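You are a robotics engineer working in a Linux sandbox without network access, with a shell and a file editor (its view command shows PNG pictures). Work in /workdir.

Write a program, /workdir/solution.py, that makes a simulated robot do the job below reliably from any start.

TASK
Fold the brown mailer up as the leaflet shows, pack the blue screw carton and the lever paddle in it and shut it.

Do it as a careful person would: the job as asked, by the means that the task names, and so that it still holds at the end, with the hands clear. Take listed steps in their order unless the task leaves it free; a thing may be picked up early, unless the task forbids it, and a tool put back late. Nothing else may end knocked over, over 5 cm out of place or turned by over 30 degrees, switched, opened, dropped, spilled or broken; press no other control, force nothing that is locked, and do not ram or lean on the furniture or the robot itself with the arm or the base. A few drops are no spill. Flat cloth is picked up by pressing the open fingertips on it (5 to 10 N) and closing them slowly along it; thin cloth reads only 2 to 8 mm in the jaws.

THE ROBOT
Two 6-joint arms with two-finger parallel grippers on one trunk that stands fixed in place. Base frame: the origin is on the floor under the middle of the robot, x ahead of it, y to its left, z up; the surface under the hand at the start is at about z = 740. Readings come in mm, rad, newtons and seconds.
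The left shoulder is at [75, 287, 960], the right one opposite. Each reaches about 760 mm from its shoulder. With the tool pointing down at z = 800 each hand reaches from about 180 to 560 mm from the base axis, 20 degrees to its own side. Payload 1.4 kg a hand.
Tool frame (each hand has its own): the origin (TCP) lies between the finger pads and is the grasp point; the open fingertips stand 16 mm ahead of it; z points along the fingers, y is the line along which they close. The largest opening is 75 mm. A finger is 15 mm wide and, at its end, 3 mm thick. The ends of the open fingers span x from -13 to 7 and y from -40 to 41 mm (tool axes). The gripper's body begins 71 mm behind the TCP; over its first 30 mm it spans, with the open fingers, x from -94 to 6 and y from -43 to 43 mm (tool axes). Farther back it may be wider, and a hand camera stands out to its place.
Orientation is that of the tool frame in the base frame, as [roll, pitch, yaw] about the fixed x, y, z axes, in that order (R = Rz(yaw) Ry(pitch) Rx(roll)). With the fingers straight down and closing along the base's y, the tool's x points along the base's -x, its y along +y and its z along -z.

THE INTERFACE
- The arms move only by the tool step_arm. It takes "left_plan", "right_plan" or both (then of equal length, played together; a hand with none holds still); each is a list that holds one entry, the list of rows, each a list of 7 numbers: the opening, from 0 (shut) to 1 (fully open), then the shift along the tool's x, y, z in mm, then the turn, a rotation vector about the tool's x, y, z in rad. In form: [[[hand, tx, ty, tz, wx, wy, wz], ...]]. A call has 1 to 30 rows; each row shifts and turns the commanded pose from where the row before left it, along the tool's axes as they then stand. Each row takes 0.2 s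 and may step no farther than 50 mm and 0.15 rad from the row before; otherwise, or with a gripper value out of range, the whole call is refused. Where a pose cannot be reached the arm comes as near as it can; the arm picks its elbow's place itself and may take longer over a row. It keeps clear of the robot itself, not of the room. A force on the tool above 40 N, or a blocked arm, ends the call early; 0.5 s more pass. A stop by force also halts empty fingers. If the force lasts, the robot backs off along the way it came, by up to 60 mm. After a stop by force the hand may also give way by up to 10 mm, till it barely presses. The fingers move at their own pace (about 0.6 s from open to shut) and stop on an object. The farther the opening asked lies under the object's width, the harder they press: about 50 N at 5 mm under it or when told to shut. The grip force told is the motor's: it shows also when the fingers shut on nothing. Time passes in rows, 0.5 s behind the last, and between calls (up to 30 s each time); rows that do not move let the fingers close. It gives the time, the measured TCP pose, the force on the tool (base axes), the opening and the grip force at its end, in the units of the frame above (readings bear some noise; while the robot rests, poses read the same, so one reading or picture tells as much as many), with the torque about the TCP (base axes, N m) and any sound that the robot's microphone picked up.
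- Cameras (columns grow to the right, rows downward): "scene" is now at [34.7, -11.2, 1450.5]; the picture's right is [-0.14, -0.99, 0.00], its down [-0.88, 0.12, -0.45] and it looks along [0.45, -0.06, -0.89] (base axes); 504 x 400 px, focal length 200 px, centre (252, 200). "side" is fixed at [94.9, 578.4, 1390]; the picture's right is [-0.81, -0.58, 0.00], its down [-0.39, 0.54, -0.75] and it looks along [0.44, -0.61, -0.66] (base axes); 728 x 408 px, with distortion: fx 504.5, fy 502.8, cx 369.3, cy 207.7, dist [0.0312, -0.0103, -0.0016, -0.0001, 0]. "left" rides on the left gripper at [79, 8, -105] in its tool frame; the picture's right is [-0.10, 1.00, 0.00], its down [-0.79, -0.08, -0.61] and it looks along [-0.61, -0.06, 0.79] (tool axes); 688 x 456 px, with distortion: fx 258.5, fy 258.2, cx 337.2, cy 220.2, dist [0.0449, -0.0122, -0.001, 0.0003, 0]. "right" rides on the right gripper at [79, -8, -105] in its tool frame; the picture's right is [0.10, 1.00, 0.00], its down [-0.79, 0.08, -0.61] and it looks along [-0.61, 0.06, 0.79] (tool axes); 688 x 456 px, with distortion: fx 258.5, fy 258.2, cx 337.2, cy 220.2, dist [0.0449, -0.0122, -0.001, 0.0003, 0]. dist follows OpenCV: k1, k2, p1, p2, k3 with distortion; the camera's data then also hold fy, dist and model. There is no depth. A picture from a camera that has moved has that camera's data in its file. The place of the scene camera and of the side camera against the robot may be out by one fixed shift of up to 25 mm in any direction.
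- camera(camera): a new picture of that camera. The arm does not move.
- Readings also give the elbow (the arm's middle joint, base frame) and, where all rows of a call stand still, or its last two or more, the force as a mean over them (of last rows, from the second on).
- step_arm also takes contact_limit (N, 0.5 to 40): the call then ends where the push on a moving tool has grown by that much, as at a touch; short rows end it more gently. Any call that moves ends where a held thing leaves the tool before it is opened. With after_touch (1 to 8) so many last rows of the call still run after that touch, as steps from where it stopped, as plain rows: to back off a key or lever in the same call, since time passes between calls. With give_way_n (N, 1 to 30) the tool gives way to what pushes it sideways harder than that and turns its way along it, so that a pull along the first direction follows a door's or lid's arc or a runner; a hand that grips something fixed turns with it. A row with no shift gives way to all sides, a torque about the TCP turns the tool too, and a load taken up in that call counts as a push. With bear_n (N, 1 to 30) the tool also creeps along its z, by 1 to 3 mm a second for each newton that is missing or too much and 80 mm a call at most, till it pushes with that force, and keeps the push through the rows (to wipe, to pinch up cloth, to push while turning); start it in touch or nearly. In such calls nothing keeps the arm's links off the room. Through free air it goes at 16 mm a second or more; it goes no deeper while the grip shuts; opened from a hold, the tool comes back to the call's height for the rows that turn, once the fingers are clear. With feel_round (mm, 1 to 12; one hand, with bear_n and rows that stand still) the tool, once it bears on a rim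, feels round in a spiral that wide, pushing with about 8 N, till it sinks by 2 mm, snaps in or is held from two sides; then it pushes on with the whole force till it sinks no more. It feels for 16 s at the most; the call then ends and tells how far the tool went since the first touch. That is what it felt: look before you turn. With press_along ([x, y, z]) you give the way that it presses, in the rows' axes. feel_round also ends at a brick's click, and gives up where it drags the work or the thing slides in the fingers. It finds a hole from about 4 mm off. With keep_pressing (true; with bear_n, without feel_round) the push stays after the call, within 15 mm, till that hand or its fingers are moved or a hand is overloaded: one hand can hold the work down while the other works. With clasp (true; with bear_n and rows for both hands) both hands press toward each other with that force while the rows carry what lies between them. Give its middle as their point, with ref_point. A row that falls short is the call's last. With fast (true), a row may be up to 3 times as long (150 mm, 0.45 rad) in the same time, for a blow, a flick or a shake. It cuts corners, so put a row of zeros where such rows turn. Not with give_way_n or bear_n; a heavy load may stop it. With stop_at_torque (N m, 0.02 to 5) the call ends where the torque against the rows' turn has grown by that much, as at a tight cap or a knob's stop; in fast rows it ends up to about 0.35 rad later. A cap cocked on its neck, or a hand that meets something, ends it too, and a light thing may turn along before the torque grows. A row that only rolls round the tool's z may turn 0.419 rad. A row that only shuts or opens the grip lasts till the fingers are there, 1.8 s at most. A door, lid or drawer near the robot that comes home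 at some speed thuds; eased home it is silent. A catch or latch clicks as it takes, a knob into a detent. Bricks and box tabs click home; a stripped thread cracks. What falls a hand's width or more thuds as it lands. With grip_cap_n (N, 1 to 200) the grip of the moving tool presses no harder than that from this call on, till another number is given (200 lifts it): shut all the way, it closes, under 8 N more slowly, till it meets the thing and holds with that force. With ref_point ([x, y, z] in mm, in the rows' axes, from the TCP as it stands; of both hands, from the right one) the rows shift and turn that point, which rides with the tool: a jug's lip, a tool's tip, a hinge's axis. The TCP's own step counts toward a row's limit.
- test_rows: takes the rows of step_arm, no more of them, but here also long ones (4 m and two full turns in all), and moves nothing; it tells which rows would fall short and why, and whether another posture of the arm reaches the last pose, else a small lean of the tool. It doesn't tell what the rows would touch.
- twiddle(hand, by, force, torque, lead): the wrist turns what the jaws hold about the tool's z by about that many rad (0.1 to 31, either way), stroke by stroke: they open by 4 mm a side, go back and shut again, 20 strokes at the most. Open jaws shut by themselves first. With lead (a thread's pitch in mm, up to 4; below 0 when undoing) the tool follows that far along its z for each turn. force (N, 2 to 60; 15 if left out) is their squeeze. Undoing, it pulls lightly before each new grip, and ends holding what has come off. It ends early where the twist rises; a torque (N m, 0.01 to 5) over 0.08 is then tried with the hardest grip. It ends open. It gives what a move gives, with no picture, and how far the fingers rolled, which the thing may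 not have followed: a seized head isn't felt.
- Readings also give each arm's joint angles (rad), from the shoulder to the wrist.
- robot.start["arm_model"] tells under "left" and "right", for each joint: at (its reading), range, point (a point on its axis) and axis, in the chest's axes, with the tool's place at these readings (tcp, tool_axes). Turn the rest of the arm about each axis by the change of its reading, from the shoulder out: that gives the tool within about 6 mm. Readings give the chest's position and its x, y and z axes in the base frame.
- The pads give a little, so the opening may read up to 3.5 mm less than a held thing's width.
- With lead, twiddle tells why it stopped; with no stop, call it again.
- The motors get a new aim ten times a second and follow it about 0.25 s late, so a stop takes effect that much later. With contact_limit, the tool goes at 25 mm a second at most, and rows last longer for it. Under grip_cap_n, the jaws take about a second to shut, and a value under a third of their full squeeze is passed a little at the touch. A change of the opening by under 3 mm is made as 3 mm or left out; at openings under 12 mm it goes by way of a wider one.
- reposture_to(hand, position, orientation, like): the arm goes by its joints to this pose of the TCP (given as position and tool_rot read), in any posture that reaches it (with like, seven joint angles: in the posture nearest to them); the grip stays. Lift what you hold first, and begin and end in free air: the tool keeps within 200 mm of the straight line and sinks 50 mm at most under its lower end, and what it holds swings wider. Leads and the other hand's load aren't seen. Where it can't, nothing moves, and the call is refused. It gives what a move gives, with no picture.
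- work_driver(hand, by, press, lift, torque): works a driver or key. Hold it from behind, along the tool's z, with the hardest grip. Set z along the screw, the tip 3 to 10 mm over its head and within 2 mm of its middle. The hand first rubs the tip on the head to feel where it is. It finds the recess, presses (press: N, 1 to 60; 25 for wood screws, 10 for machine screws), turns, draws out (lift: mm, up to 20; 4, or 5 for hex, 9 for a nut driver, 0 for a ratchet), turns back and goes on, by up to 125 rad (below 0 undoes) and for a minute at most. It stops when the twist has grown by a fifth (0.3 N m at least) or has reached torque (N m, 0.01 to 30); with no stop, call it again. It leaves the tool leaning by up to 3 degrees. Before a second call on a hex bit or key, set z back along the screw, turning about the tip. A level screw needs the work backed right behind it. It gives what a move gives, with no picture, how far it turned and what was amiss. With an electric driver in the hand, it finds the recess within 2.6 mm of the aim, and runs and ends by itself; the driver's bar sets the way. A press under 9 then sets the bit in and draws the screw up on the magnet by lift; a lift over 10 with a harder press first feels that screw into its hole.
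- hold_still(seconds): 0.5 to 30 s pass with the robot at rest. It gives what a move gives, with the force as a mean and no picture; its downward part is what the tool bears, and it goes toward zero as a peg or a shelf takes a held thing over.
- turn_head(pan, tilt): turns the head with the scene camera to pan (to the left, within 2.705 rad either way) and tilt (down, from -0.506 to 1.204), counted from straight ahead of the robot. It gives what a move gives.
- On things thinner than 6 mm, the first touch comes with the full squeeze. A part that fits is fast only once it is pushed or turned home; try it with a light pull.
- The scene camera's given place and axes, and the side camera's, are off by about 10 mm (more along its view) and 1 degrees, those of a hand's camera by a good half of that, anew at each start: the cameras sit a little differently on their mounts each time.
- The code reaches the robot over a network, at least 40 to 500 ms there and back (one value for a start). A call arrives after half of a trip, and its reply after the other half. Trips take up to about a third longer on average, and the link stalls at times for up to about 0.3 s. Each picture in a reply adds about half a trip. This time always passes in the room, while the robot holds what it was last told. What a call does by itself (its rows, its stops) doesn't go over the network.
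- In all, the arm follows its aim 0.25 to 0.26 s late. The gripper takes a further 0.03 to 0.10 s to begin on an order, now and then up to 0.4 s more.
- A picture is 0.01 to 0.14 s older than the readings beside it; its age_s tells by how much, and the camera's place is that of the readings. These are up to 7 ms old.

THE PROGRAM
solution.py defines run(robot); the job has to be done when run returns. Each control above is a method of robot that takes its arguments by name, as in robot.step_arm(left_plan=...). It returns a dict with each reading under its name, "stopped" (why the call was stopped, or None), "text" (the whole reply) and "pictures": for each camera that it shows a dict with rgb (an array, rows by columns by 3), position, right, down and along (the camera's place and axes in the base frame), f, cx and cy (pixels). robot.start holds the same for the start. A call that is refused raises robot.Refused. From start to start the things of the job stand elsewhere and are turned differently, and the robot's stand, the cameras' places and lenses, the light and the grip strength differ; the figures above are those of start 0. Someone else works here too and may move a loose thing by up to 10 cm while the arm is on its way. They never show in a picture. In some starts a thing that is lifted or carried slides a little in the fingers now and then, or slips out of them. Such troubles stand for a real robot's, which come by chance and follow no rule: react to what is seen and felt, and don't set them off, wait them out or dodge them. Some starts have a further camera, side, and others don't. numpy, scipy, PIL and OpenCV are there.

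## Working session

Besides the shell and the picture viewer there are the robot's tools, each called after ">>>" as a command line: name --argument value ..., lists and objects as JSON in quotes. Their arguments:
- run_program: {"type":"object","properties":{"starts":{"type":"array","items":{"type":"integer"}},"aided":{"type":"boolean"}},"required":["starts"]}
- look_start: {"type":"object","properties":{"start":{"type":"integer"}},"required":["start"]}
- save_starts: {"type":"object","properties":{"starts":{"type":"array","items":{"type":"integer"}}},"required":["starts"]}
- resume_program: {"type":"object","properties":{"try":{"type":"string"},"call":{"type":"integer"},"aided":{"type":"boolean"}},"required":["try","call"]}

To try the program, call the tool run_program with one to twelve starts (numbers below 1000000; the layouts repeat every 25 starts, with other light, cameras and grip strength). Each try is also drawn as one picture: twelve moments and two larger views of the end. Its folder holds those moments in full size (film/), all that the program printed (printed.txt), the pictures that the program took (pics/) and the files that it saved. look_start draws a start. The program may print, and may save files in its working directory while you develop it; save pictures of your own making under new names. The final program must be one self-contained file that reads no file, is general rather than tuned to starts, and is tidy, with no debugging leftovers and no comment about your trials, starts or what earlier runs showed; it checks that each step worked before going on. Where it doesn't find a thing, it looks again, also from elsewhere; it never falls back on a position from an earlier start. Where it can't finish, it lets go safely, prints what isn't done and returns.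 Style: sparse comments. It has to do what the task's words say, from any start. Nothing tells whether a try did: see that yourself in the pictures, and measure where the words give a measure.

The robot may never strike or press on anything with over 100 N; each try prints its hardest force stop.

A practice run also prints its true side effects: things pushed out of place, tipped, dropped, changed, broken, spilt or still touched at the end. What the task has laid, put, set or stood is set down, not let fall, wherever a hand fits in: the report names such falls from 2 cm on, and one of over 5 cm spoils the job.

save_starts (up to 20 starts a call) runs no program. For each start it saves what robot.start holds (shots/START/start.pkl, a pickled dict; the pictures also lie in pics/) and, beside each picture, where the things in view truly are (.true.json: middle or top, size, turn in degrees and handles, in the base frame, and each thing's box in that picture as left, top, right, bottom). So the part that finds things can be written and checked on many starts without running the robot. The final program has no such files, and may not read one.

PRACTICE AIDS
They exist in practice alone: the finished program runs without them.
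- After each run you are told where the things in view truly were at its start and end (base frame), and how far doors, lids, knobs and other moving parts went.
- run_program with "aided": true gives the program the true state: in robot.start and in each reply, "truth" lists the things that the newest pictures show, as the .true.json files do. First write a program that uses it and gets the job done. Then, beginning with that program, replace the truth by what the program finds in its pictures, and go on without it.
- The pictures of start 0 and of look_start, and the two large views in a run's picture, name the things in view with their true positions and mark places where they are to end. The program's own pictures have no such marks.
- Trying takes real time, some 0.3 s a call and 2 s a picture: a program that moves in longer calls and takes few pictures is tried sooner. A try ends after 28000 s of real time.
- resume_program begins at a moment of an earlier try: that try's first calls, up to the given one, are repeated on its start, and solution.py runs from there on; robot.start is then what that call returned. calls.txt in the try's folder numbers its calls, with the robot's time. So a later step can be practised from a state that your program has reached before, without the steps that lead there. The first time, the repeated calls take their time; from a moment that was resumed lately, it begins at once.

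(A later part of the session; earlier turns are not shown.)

View /workdir/v/sheet0.jpg

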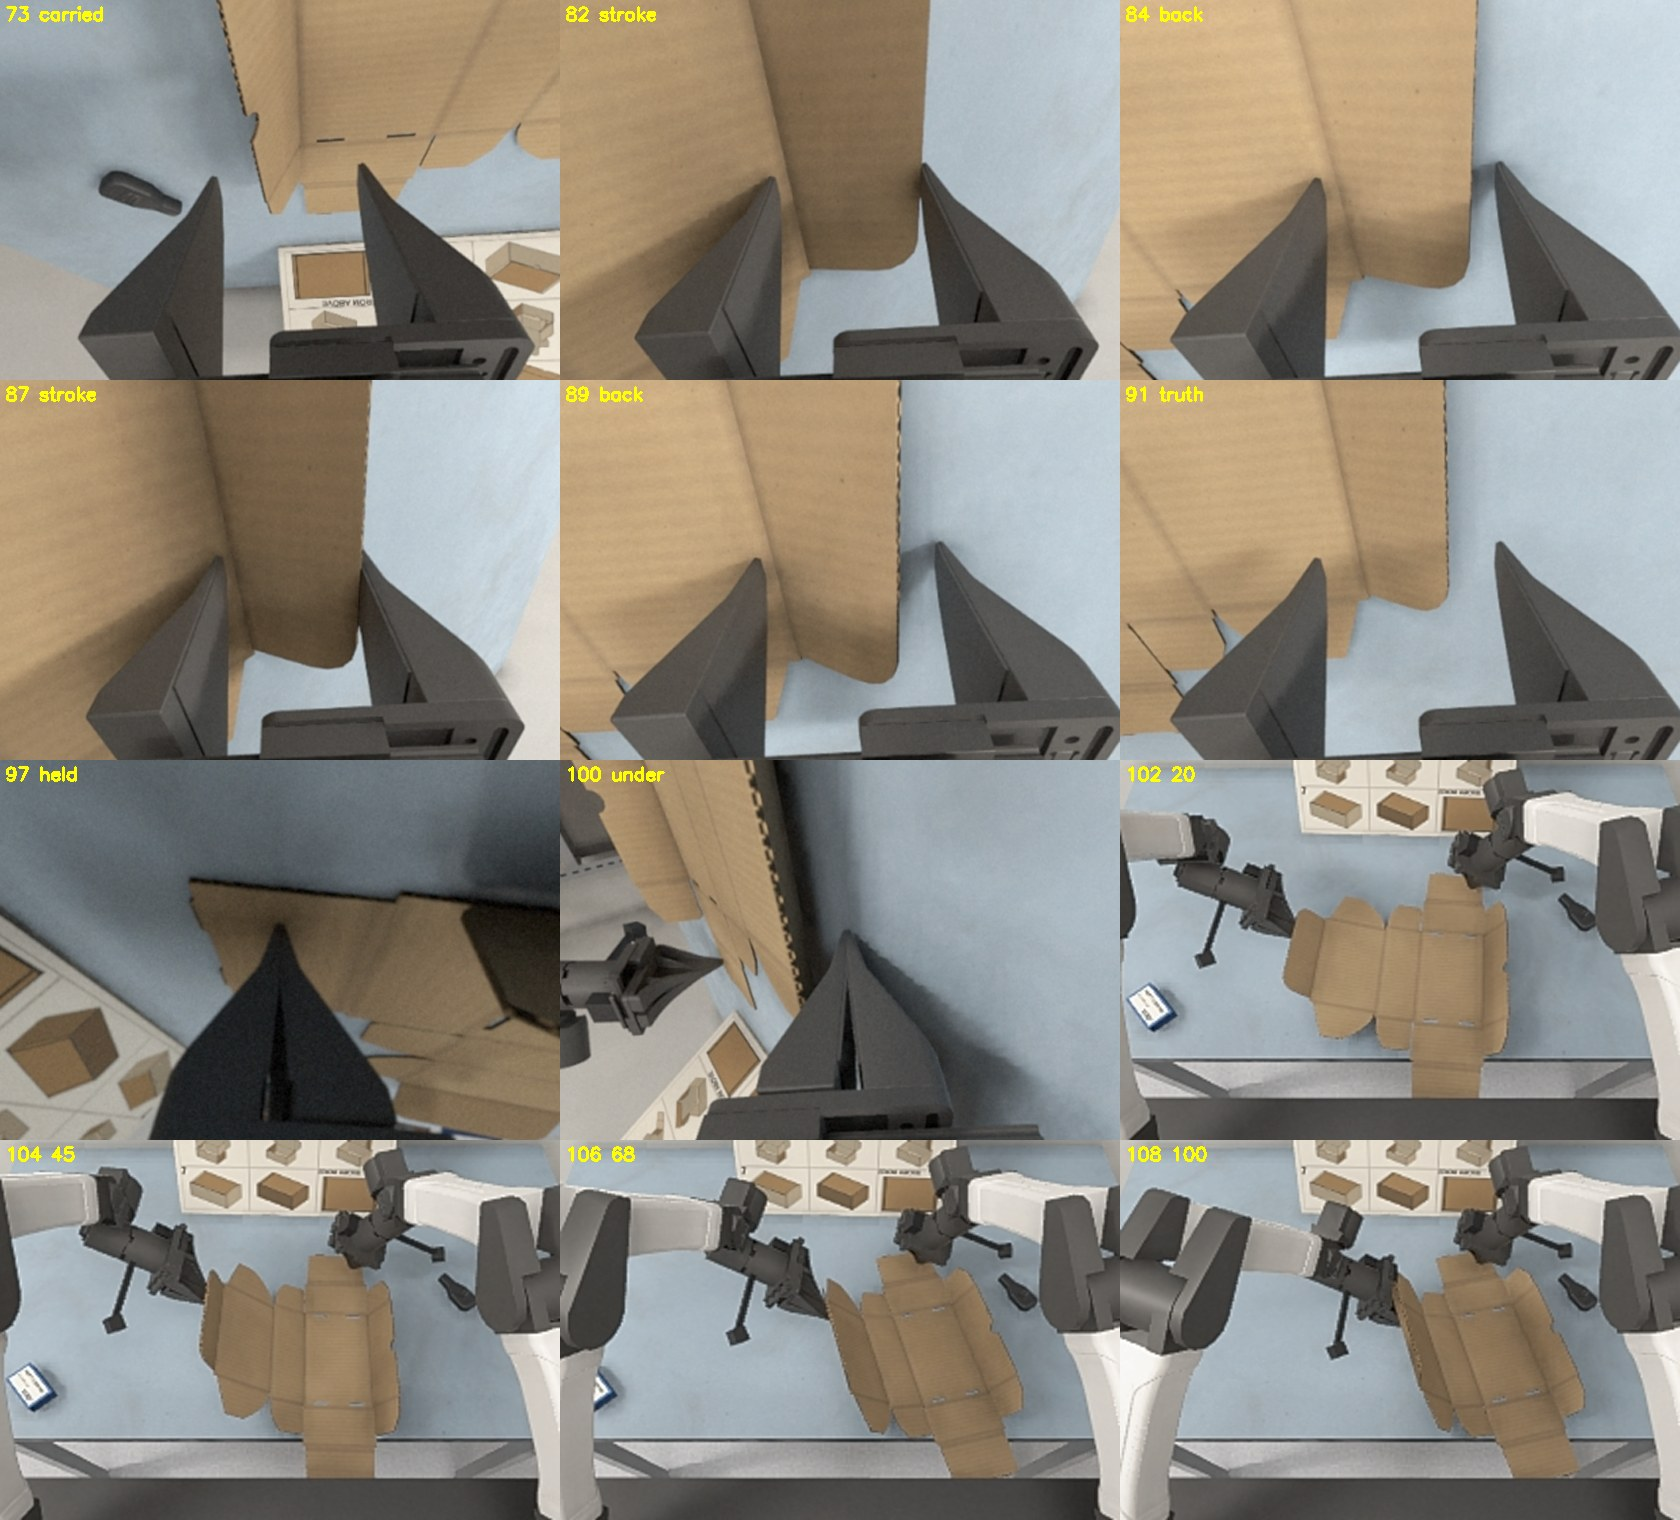

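```bash
cd /workdir; ls; wc -l dev/*.py
```

```text
chk.sh
dev
dry.py
geo.py
last.sh
pics
runs
shots
solution.py
start0
summ.py
v
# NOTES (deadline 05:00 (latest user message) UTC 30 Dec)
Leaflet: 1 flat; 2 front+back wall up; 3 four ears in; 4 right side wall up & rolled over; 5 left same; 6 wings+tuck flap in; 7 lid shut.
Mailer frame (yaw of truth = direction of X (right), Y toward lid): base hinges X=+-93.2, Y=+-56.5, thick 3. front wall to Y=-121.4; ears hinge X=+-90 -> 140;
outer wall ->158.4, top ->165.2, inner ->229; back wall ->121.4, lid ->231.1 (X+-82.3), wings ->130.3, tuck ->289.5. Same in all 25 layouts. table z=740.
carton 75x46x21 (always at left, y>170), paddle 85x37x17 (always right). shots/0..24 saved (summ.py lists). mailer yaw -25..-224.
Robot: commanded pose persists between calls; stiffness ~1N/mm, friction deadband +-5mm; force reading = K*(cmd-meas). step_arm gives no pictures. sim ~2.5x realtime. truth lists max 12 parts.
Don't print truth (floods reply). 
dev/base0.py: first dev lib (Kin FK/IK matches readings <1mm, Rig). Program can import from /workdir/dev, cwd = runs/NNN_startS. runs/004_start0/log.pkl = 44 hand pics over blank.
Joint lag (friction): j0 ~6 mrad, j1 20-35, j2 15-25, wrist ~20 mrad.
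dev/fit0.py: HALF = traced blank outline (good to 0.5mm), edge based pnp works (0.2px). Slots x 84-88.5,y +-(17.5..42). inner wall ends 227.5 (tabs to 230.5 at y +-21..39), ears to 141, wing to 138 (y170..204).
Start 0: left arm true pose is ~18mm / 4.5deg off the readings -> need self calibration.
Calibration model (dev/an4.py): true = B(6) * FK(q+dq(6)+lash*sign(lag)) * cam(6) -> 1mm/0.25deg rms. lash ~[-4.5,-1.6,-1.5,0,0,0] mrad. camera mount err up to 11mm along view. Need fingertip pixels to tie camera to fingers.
Each run_program start costs ~1.5k tokens of output. Machine may restart: keep work in files.
'X hand out of reach' in reply ends the call early for both hands -> cmd tracking lost (resync with reposture_to). Lag start1: j0 +-6, j1 +20/-28, j2 +12/-19, j3 +-20, j4 +-20, j5 +-13 mrad (noise 3-4).
kp probably [80,80,80,10,10,10] (very soft wrist: ~0.17 N/mm radial with tool down). No matplotlib.
Finger (tool frame): camera-side edge straight x=+7 from z=16 to -55; tip x -4..7; other edge 45deg to (-48,-27) then to (-92,-42). thickness 3 at tip, ~10 at 25mm back, ~26 at z=-45. roll axis at x=-44, wrist cylinder r~25 z -85..-200; camera cube 20mm at (79,8,-105) on a rod.
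   14 dev/an1.py
   15 dev/an10.py
    9 dev/an2.py
   16 dev/an3.py
   28 dev/an4.py
   21 dev/an5.py
   11 dev/an6.py
   23 dev/an7.py
    9 dev/an8.py
   27 dev/an9.py
   76 dev/base0.py
   16 dev/cam0.py
   42 dev/coll.py
   14 dev/coll0.py
   41 dev/coll1.py
   14 dev/coll2.py
   27 dev/expA.py
   55 dev/fit0.py
  110 dev/harness.py
  376 dev/p1_core.py
  217 dev/p2_see.py
  222 dev/p3_job.py
   38 dev/plan.py
   14 dev/reach.py
   17 dev/reach2.py
   19 dev/reach3.py
   28 dev/reach4.py
   16 dev/reach5.py
   16 dev/t1.py
 1531 total
```

```bash
cd /workdir; cat dev/p1_core.py
```

```text
"""Folds the roll-end mailer, packs the screw carton and the lever paddle, and shuts the lid."""
import cv2
import numpy as np
from scipy.optimize import least_squares
from scipy.spatial.transform import Rotation

TABLE = 740.0
CARD = 3.0
JOINTS = [0, 1, 3, 4, 5, 6]
STIFFNESS = np.array([80, 80, 80, 10, 10, 10.0])
TIP = np.array([1.5, 0, 16.0])
UP = np.array([0, 0, 1.0])


class Failed(Exception):
    pass


# ---------------------------------------------------------------- geometry

def turn(v):
    return Rotation.from_rotvec(v).as_matrix()


def turn_of(R):
    return Rotation.from_matrix(R).as_rotvec()


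def about(axis, degrees):
    return turn(np.radians(degrees) * np.asarray(axis, float))


def pose(p=(0, 0, 0), R=None):
    T = np.eye(4)
    T[:3, 3] = p
    if R is not None:
        T[:3, :3] = R
    return T


def inv(T):
    return pose(-T[:3, :3].T @ T[:3, 3], T[:3, :3].T)


def apply(T, P):
    return np.asarray(P, float) @ T[:3, :3].T + T[:3, 3]


def nudge(x):
    return pose(x[:3], turn(np.asarray(x[3:6]) / 1000))


def flat(x, y, yaw):
    return pose([x, y, TABLE], about(UP, yaw))


def yaw_of(T):
    return np.degrees(np.arctan2(T[1, 0], T[0, 0]))


def wrap(degrees):
    return (degrees + 180) % 360 - 180


def facing(heading=0, pitch=0, roll=0):
    """Fingers down, camera looking along heading; pitch swings them that way, roll to its left."""
    return about(UP, heading) @ about([1, 0, 0], roll) @ about([0, -1, 0], pitch) @ np.diag([-1.0, 1, -1])


def raised(T, dz):
    return pose(T[:3, 3] + dz * UP, T[:3, :3])


def between(A, B, t):
    R = A[:3, :3] @ turn(turn_of(A[:3, :3].T @ B[:3, :3]) * t)
    return pose(A[:3, 3] + (B[:3, 3] - A[:3, 3]) * t, R)


def gap(A, B):
    return np.linalg.norm(A[:3, 3] - B[:3, 3]), np.linalg.norm(turn_of(A[:3, :3].T @ B[:3, :3]))


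def unit(v):
    v = np.asarray(v, float)
    return v / (np.linalg.norm(v, axis=-1, keepdims=True) + 1e-9)


# ---------------------------------------------------------------- arms

class Arm:
    """One arm: its kinematics, its calibration and its joint friction."""

    SPREAD = np.array([10, 10, 8, 15, 15, 15, 20, 30, 30, 45, 35, 25, 5, 5, 8, 12, 12, 12, 2, 1.5, 1.5])
    PRIOR = np.r_[np.zeros(18), 4, 1.5, 1.5]

    def __init__(self, name, start):
        self.name, self.side = name, 1 if name == "left" else -1
        model = start["arm_model"][name]
        chest = pose(start["chest position"], np.array(start["chest axes"]).T)
        self.zero = np.array(model["at"])[JOINTS]
        self.range = np.array(model["range"])[JOINTS]
        self.points = apply(chest, np.array(model["point"])[JOINTS])
        self.axes = unit(np.array(model["axis"])[JOINTS] @ chest[:3, :3].T)
        self.home = chest @ pose(model["tcp"], Rotation.from_matrix(np.array(model["tool_axes"]).T).as_matrix())
        self.mount = inv(self.home) @ Picture(start["pictures"][name]).place
        self.cal = self.PRIOR.copy()
        self.q, self.aim = self.zero.copy(), self.zero.copy()
        self.sent = self.home.copy()
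        self.drag = {1: np.array([6, 21, 12, 19, 19, 15.0]) / 1000, -1: np.array([-6, -26, -19, -19, -19, -15.0]) / 1000}
        self.grip = 1.0
        self.opening = 75.0
        self.goal = self.tip()

    def chain(self, q):
        T, axes, points = np.eye(4), [], []
        for R, p, a in zip(turn(self.axes * (q - self.zero)[:, None]), self.points, self.axes):
            axes.append(T[:3, :3] @ a)
            points.append(T[:3, :3] @ p + T[:3, 3])
            T = T @ pose(p - R @ p, R)
        return T @ self.home, np.array(axes), np.array(points)

    def jacobian(self, q, point=(0, 0, 0)):
        T, axes, points = self.chain(q)
        T = T @ pose(point)
        return T, np.vstack([np.cross(axes, T[:3, 3] - points).T, axes.T])

    def footing(self, cal):
        centre = pose([400, 0, 800])
        return centre @ nudge(cal[:6]) @ inv(centre)

    def lag(self):
        return self.aim - self.q

    def links(self, q=None, lag=None, cal=None):
        """Joint angles of the links: the readings, less the gears' play, plus the offsets."""
        q, lag = self.q if q is None else q, self.lag() if lag is None else lag
        cal = self.cal if cal is None else cal
        return q + (cal[6:12] - np.r_[cal[18:21], 0, 0, 0] * np.tanh(lag / 0.005)) / 1000

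    def tool(self, q=None, lag=None, cal=None):
        cal = self.cal if cal is None else cal
        return self.footing(cal) @ self.chain(self.links(q, lag, cal))[0]

    def tip(self):
        return self.tool() @ pose(TIP)

    def camera(self, q=None, lag=None, cal=None):
        cal = self.cal if cal is None else cal
        return self.tool(q, lag, cal) @ self.mount @ nudge(cal[12:18])

    def solve(self, T, q):
        """Link angles that put the fingertips at T, and how far they miss."""
        T = inv(self.footing(self.cal)) @ T
        limits = self.range + self.cal[6:12, None] / 1000 + [0.05, -0.05]
        weight = np.array([1, 1, 1, 200, 200, 200.0])
        for _ in range(50):
            F, J = self.jacobian(q, TIP)
            error = np.r_[T[:3, 3] - F[:3, 3], turn_of(T[:3, :3] @ F[:3, :3].T)] * weight
            if np.linalg.norm(error) < 0.05:
                break
            J = J * weight[:, None]
            step = np.linalg.solve(J.T @ J + 25 * np.eye(6), J.T @ error)
            q = np.clip(q + step * min(1, 0.4 / np.abs(step).max()), limits[:, 0], limits[:, 1])
        return q, np.linalg.norm(error)

    def reaches(self, T):
        return self.solve(T, self.links())[1] < 1

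    def bearing(self, spot):
        d = np.asarray(spot)[:2] - self.points[0, :2]
        return np.degrees(np.arctan2(d[1], d[0]))

    def leaning(self, spot, heading, lean=0, sway=0, room=0):
        """A pose with the fingers leant away from the shoulder, and further if the reach needs it."""
        out = about(UP, self.bearing(spot))
        for extra in range(0, 70, 3):
            T = pose(spot, out @ about([1, 0, 0], sway) @ about([0, -1, 0], lean + extra) @ out.T @ facing(heading))
            if self.reaches(T) and self.reaches(raised(T, room)):
                return T
        raise Failed(f"the {self.name} hand cannot reach {np.round(spot)}")

    def load(self, q):
        T, J = self.jacobian(q, [-44, 0, -130])
        return np.array([1, 0.35 + 0.65 * abs(J[2, 1]) / 380, 1, 1, 1, 1])

    def strength(self, T, most=30):
        """How hard the soft joints can press down at T before the arm counts as blocked."""
        q = self.solve(T, self.links())[0]
        J = self.jacobian(q, TIP)[1]
        give = J[:3] @ (J[2] / 1000 / STIFFNESS)
        return min(most, 100 / np.linalg.norm(give))

    def aims(self, path, pushes):
        """Motor aims along a path of fingertip poses, leading each joint by its friction."""
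        q = self.links()
        extreme, way, out = q.copy(), np.zeros(6), []
        slack = np.array([1.2, 1.5, 1.5, 3, 4, 6]) / 1000
        play = np.r_[self.cal[18:21], 0, 0, 0] / 1000
        for T, push in zip(path, pushes):
            q, miss = self.solve(T, q)
            if miss > 12:
                raise Failed(f"the {self.name} hand cannot reach {np.round(T[:3, 3])}")
            moved = q - extreme
            way = np.where(np.abs(moved) > slack, np.sign(moved), way)
            extreme = np.where(moved * way > 0, q, extreme)
            ahead, behind = self.drag[1] * self.load(q) + play, self.drag[-1] * self.load(q) - play
            lead = np.where(way > 0, ahead, np.where(way < 0, behind, np.clip(self.lag(), 0.6 * behind, 0.6 * ahead)))
            if push is not None:
                lead = lead + self.jacobian(q, TIP)[1][:len(push)].T @ push / 1000 / STIFFNESS
            out.append(np.clip(q - self.cal[6:12] / 1000 + lead, self.range[:, 0] + 0.004, self.range[:, 1] - 0.004))
        self.way = way
        return out

    def learn(self, before):
        """Updates the friction from a move through free air."""
        lag = self.lag() / self.load(self.q)
        for j in range(6):
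            way = int(self.way[j])
            if way and (self.q[j] - before[j]) * way > 0.004 and 0.3 < lag[j] / self.drag[way][j] < 2.2:
                self.drag[way][j] += 0.3 * (lag[j] - self.drag[way][j])


class Rig:
    """Both arms and the cameras."""

    def __init__(self, robot):
        self.robot = robot
        self.left, self.right = Arm("left", robot.start), Arm("right", robot.start)
        self.arms = (self.left, self.right)
        self.sounds = []

    def take(self, reply):
        for arm in self.arms:
            arm.q = np.array(reply[arm.name + "_joint angles"])[JOINTS]
            arm.opening = reply[arm.name + "_opening"]
        self.sounds += [line for line in reply["text"].splitlines() if "sound" in line or "heard" in line]
        return reply

    def send(self, aims, grips=None, **options):
        """Plays motor aims, one per row, for one or both arms."""
        grips = grips or {}
        rows, last = {arm: [] for arm in aims}, {arm: arm.sent for arm in aims}
        for i in range(max(map(len, aims.values()))):
            new = {arm: arm.chain(q[min(i, len(q) - 1)])[0] for arm, q in aims.items()}
            parts = 1 + max(int(max(d / 49, a / 0.147)) for d, a in (gap(last[arm], new[arm]) for arm in aims))
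            for arm in aims:
                if arm in grips:
                    arm.grip = grips[arm][min(i, len(grips[arm]) - 1)]
                steps = [between(last[arm], new[arm], k / parts) for k in range(parts + 1)]
                for A, B in zip(steps, steps[1:]):
                    D = inv(A) @ B
                    rows[arm].append([float(v) for v in np.r_[arm.grip, D[:3, 3], turn_of(D[:3, :3])]])
            last = new
        for k in range(0, len(next(iter(rows.values()))), 30):
            reply = self.take(self.robot.step_arm(**{arm.name + "_plan": [r[k:k + 30]] for arm, r in rows.items()}, **options))
            trouble = reply["stopped"] or next((key for key in reply if "reach" in key or "short" in key), None)
            if trouble:
                self.resync(aims)
                raise Failed(f"a move was cut short: {trouble} {reply.get(trouble, '')}")
        for arm, q in aims.items():
            arm.sent, arm.aim = last[arm], q[-1]

    def resync(self, arms):
        for arm in arms:
            arm.aim, arm.sent = arm.q.copy(), arm.chain(arm.q)[0]
            arm.goal = arm.tip()

    def follow(self, paths, push=None, grips=None, free=False, rest=1, **options):
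        """Takes the fingertips along paths (a pose per row), pushing with the given forces."""
        aims, before = {}, {}
        for arm, path in paths.items():
            force = (push or {}).get(arm)
            forces = [None] * len(path) if force is None else np.broadcast_to(force, (len(path), np.shape(force)[-1]))
            aims[arm] = arm.aims(path, forces)
            aims[arm] += aims[arm][-1:] * rest
            before[arm], arm.goal = arm.q, path[-1]
        self.send(aims, grips, **options)
        if free:
            for arm in paths:
                arm.learn(before[arm])

    def line(self, start, poses, step):
        path = []
        for B in poses:
            distance, angle = gap(start, B)
            count = max(1, int(np.ceil(max(distance / step, angle / min(0.13, step / 100)))))
            path += [between(start, B, (i + 1) / count) for i in range(count)]
            start = B
        return path

    def move(self, goals, step=40, free=True, exact=0, **options):
        """Straight lines through one or more poses for each arm; exact is a tolerance in mm."""
        paths = {arm: self.line(arm.goal, T if isinstance(T, list) else [T], step) for arm, T in goals.items()}
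        self.follow(paths, free=free, **options)
        for _ in range(3 if exact else 0):
            off = {arm: [arm.goal] for arm in goals if gap(arm.tip(), arm.goal)[0] > exact}
            if not off:
                break
            self.trim(off)

    def travel(self, goals, **options):
        """Goes by the joints, rising on the way where the fingertips would dip."""
        paths = {}
        for arm, poses in goals.items():
            paths[arm], start = [], arm.goal
            a = arm.solve(start, arm.links())[0]
            for end in poses if isinstance(poses, list) else [poses]:
                b = arm.solve(end, a)[0]
                distance, angle = gap(start, end)
                count = 1 + int(max(distance / 40, angle / 0.125))
                for t in np.arange(1, count) / count:
                    T = arm.footing(arm.cal) @ arm.chain(a + (b - a) * t)[0] @ pose(TIP)
                    lifted = raised(T, max(0, min(start[2, 3], end[2, 3]) - T[2, 3]))
                    paths[arm].append(lifted if arm.solve(lifted, a + (b - a) * t)[1] < 5 else T)
                paths[arm].append(end)
                a, start = b, end
        self.follow(paths, free=True, **options)

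    def trim(self, arms):
        aims = {}
        for arm in arms:
            miss = arm.solve(arm.goal, arm.links())[0] - arm.links()
            fresh = arm.aims([arm.goal], [None])[0]
            onward = (miss * arm.lag() > 0) & (np.abs(arm.lag()) > 0.5 * np.abs(fresh - arm.q - miss))
            aims[arm] = [np.where(onward, arm.aim + miss, fresh)] * 2
        self.send(aims)

    def jaws(self, grips, **options):
        self.send({arm: [arm.aim] * 2 for arm in grips}, {arm: [g] for arm, g in grips.items()}, **options)

    def look(self, arm=None):
        name = arm.name if arm else "scene"
        picture = Picture(self.robot.camera(camera=name)["pictures"][name])
        if arm:
            T, J = arm.jacobian(arm.q)
            now = picture.place @ inv(arm.mount)
            arm.q = arm.q + np.linalg.solve(J, np.r_[now[:3, 3] - T[:3, 3], turn_of(now[:3, :3] @ T[:3, :3].T)])
            picture.arm, picture.q, picture.lag, picture.place = arm, arm.q.copy(), arm.lag(), arm.camera()
        return picture


# ---------------------------------------------------------------- pictures

class Picture:
    def __init__(self, data):
        self.rgb = np.asarray(data["rgb"])
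        self.focal = np.array([data["f"], data.get("fy", data["f"])])
        self.centre = np.array([data["cx"], data["cy"]])
        self.dist = np.array(data.get("dist", [0] * 5), float)
        axes = Rotation.from_matrix(np.array([data["right"], data["down"], data["along"]]).T).as_matrix()
        self.place = pose(data["position"], axes)
        self.arm = None

    def project(self, P, place=None):
        T = self.place if place is None else place
        c = (np.asarray(P, float) - T[:3, 3]) @ T[:3, :3]
        x, y = (c[..., i] / np.maximum(c[..., 2], 1e-2) for i in (0, 1))
        k1, k2, p1, p2, _ = self.dist
        r = np.minimum(x * x + y * y, 3.2)
        k = 1 + k1 * r + k2 * r * r
        xy = np.stack([x * k + 2 * p1 * x * y + p2 * (r + 2 * x * x), y * k + p1 * (r + 2 * y * y) + 2 * p2 * x * y], -1)
        return self.centre + self.focal * xy

    def sample(self, image, uv, outside=np.nan):
        uv = np.clip(uv, -1e4, 1e4).astype(np.float32)
        return cv2.remap(image, uv[..., 0], uv[..., 1], cv2.INTER_LINEAR, borderValue=(outside,) * 3)

    def channels(self):
        """Brightness, red over blue, and that ratio relative to the card's own."""
        if not hasattr(self, "cache"):
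            rgb = cv2.GaussianBlur(self.rgb.astype(np.float32), (0, 0), 0.7)
            light, red = rgb.mean(2) + 8, rgb[..., 0] - rgb[..., 2]
            warmth = red / light
            warm = warmth[(warmth > 0.3) & (light > 45)]
            self.cache = light, red, warmth - (np.median(warm) if warm.size > 300 else 0.55)
        return self.cache
```

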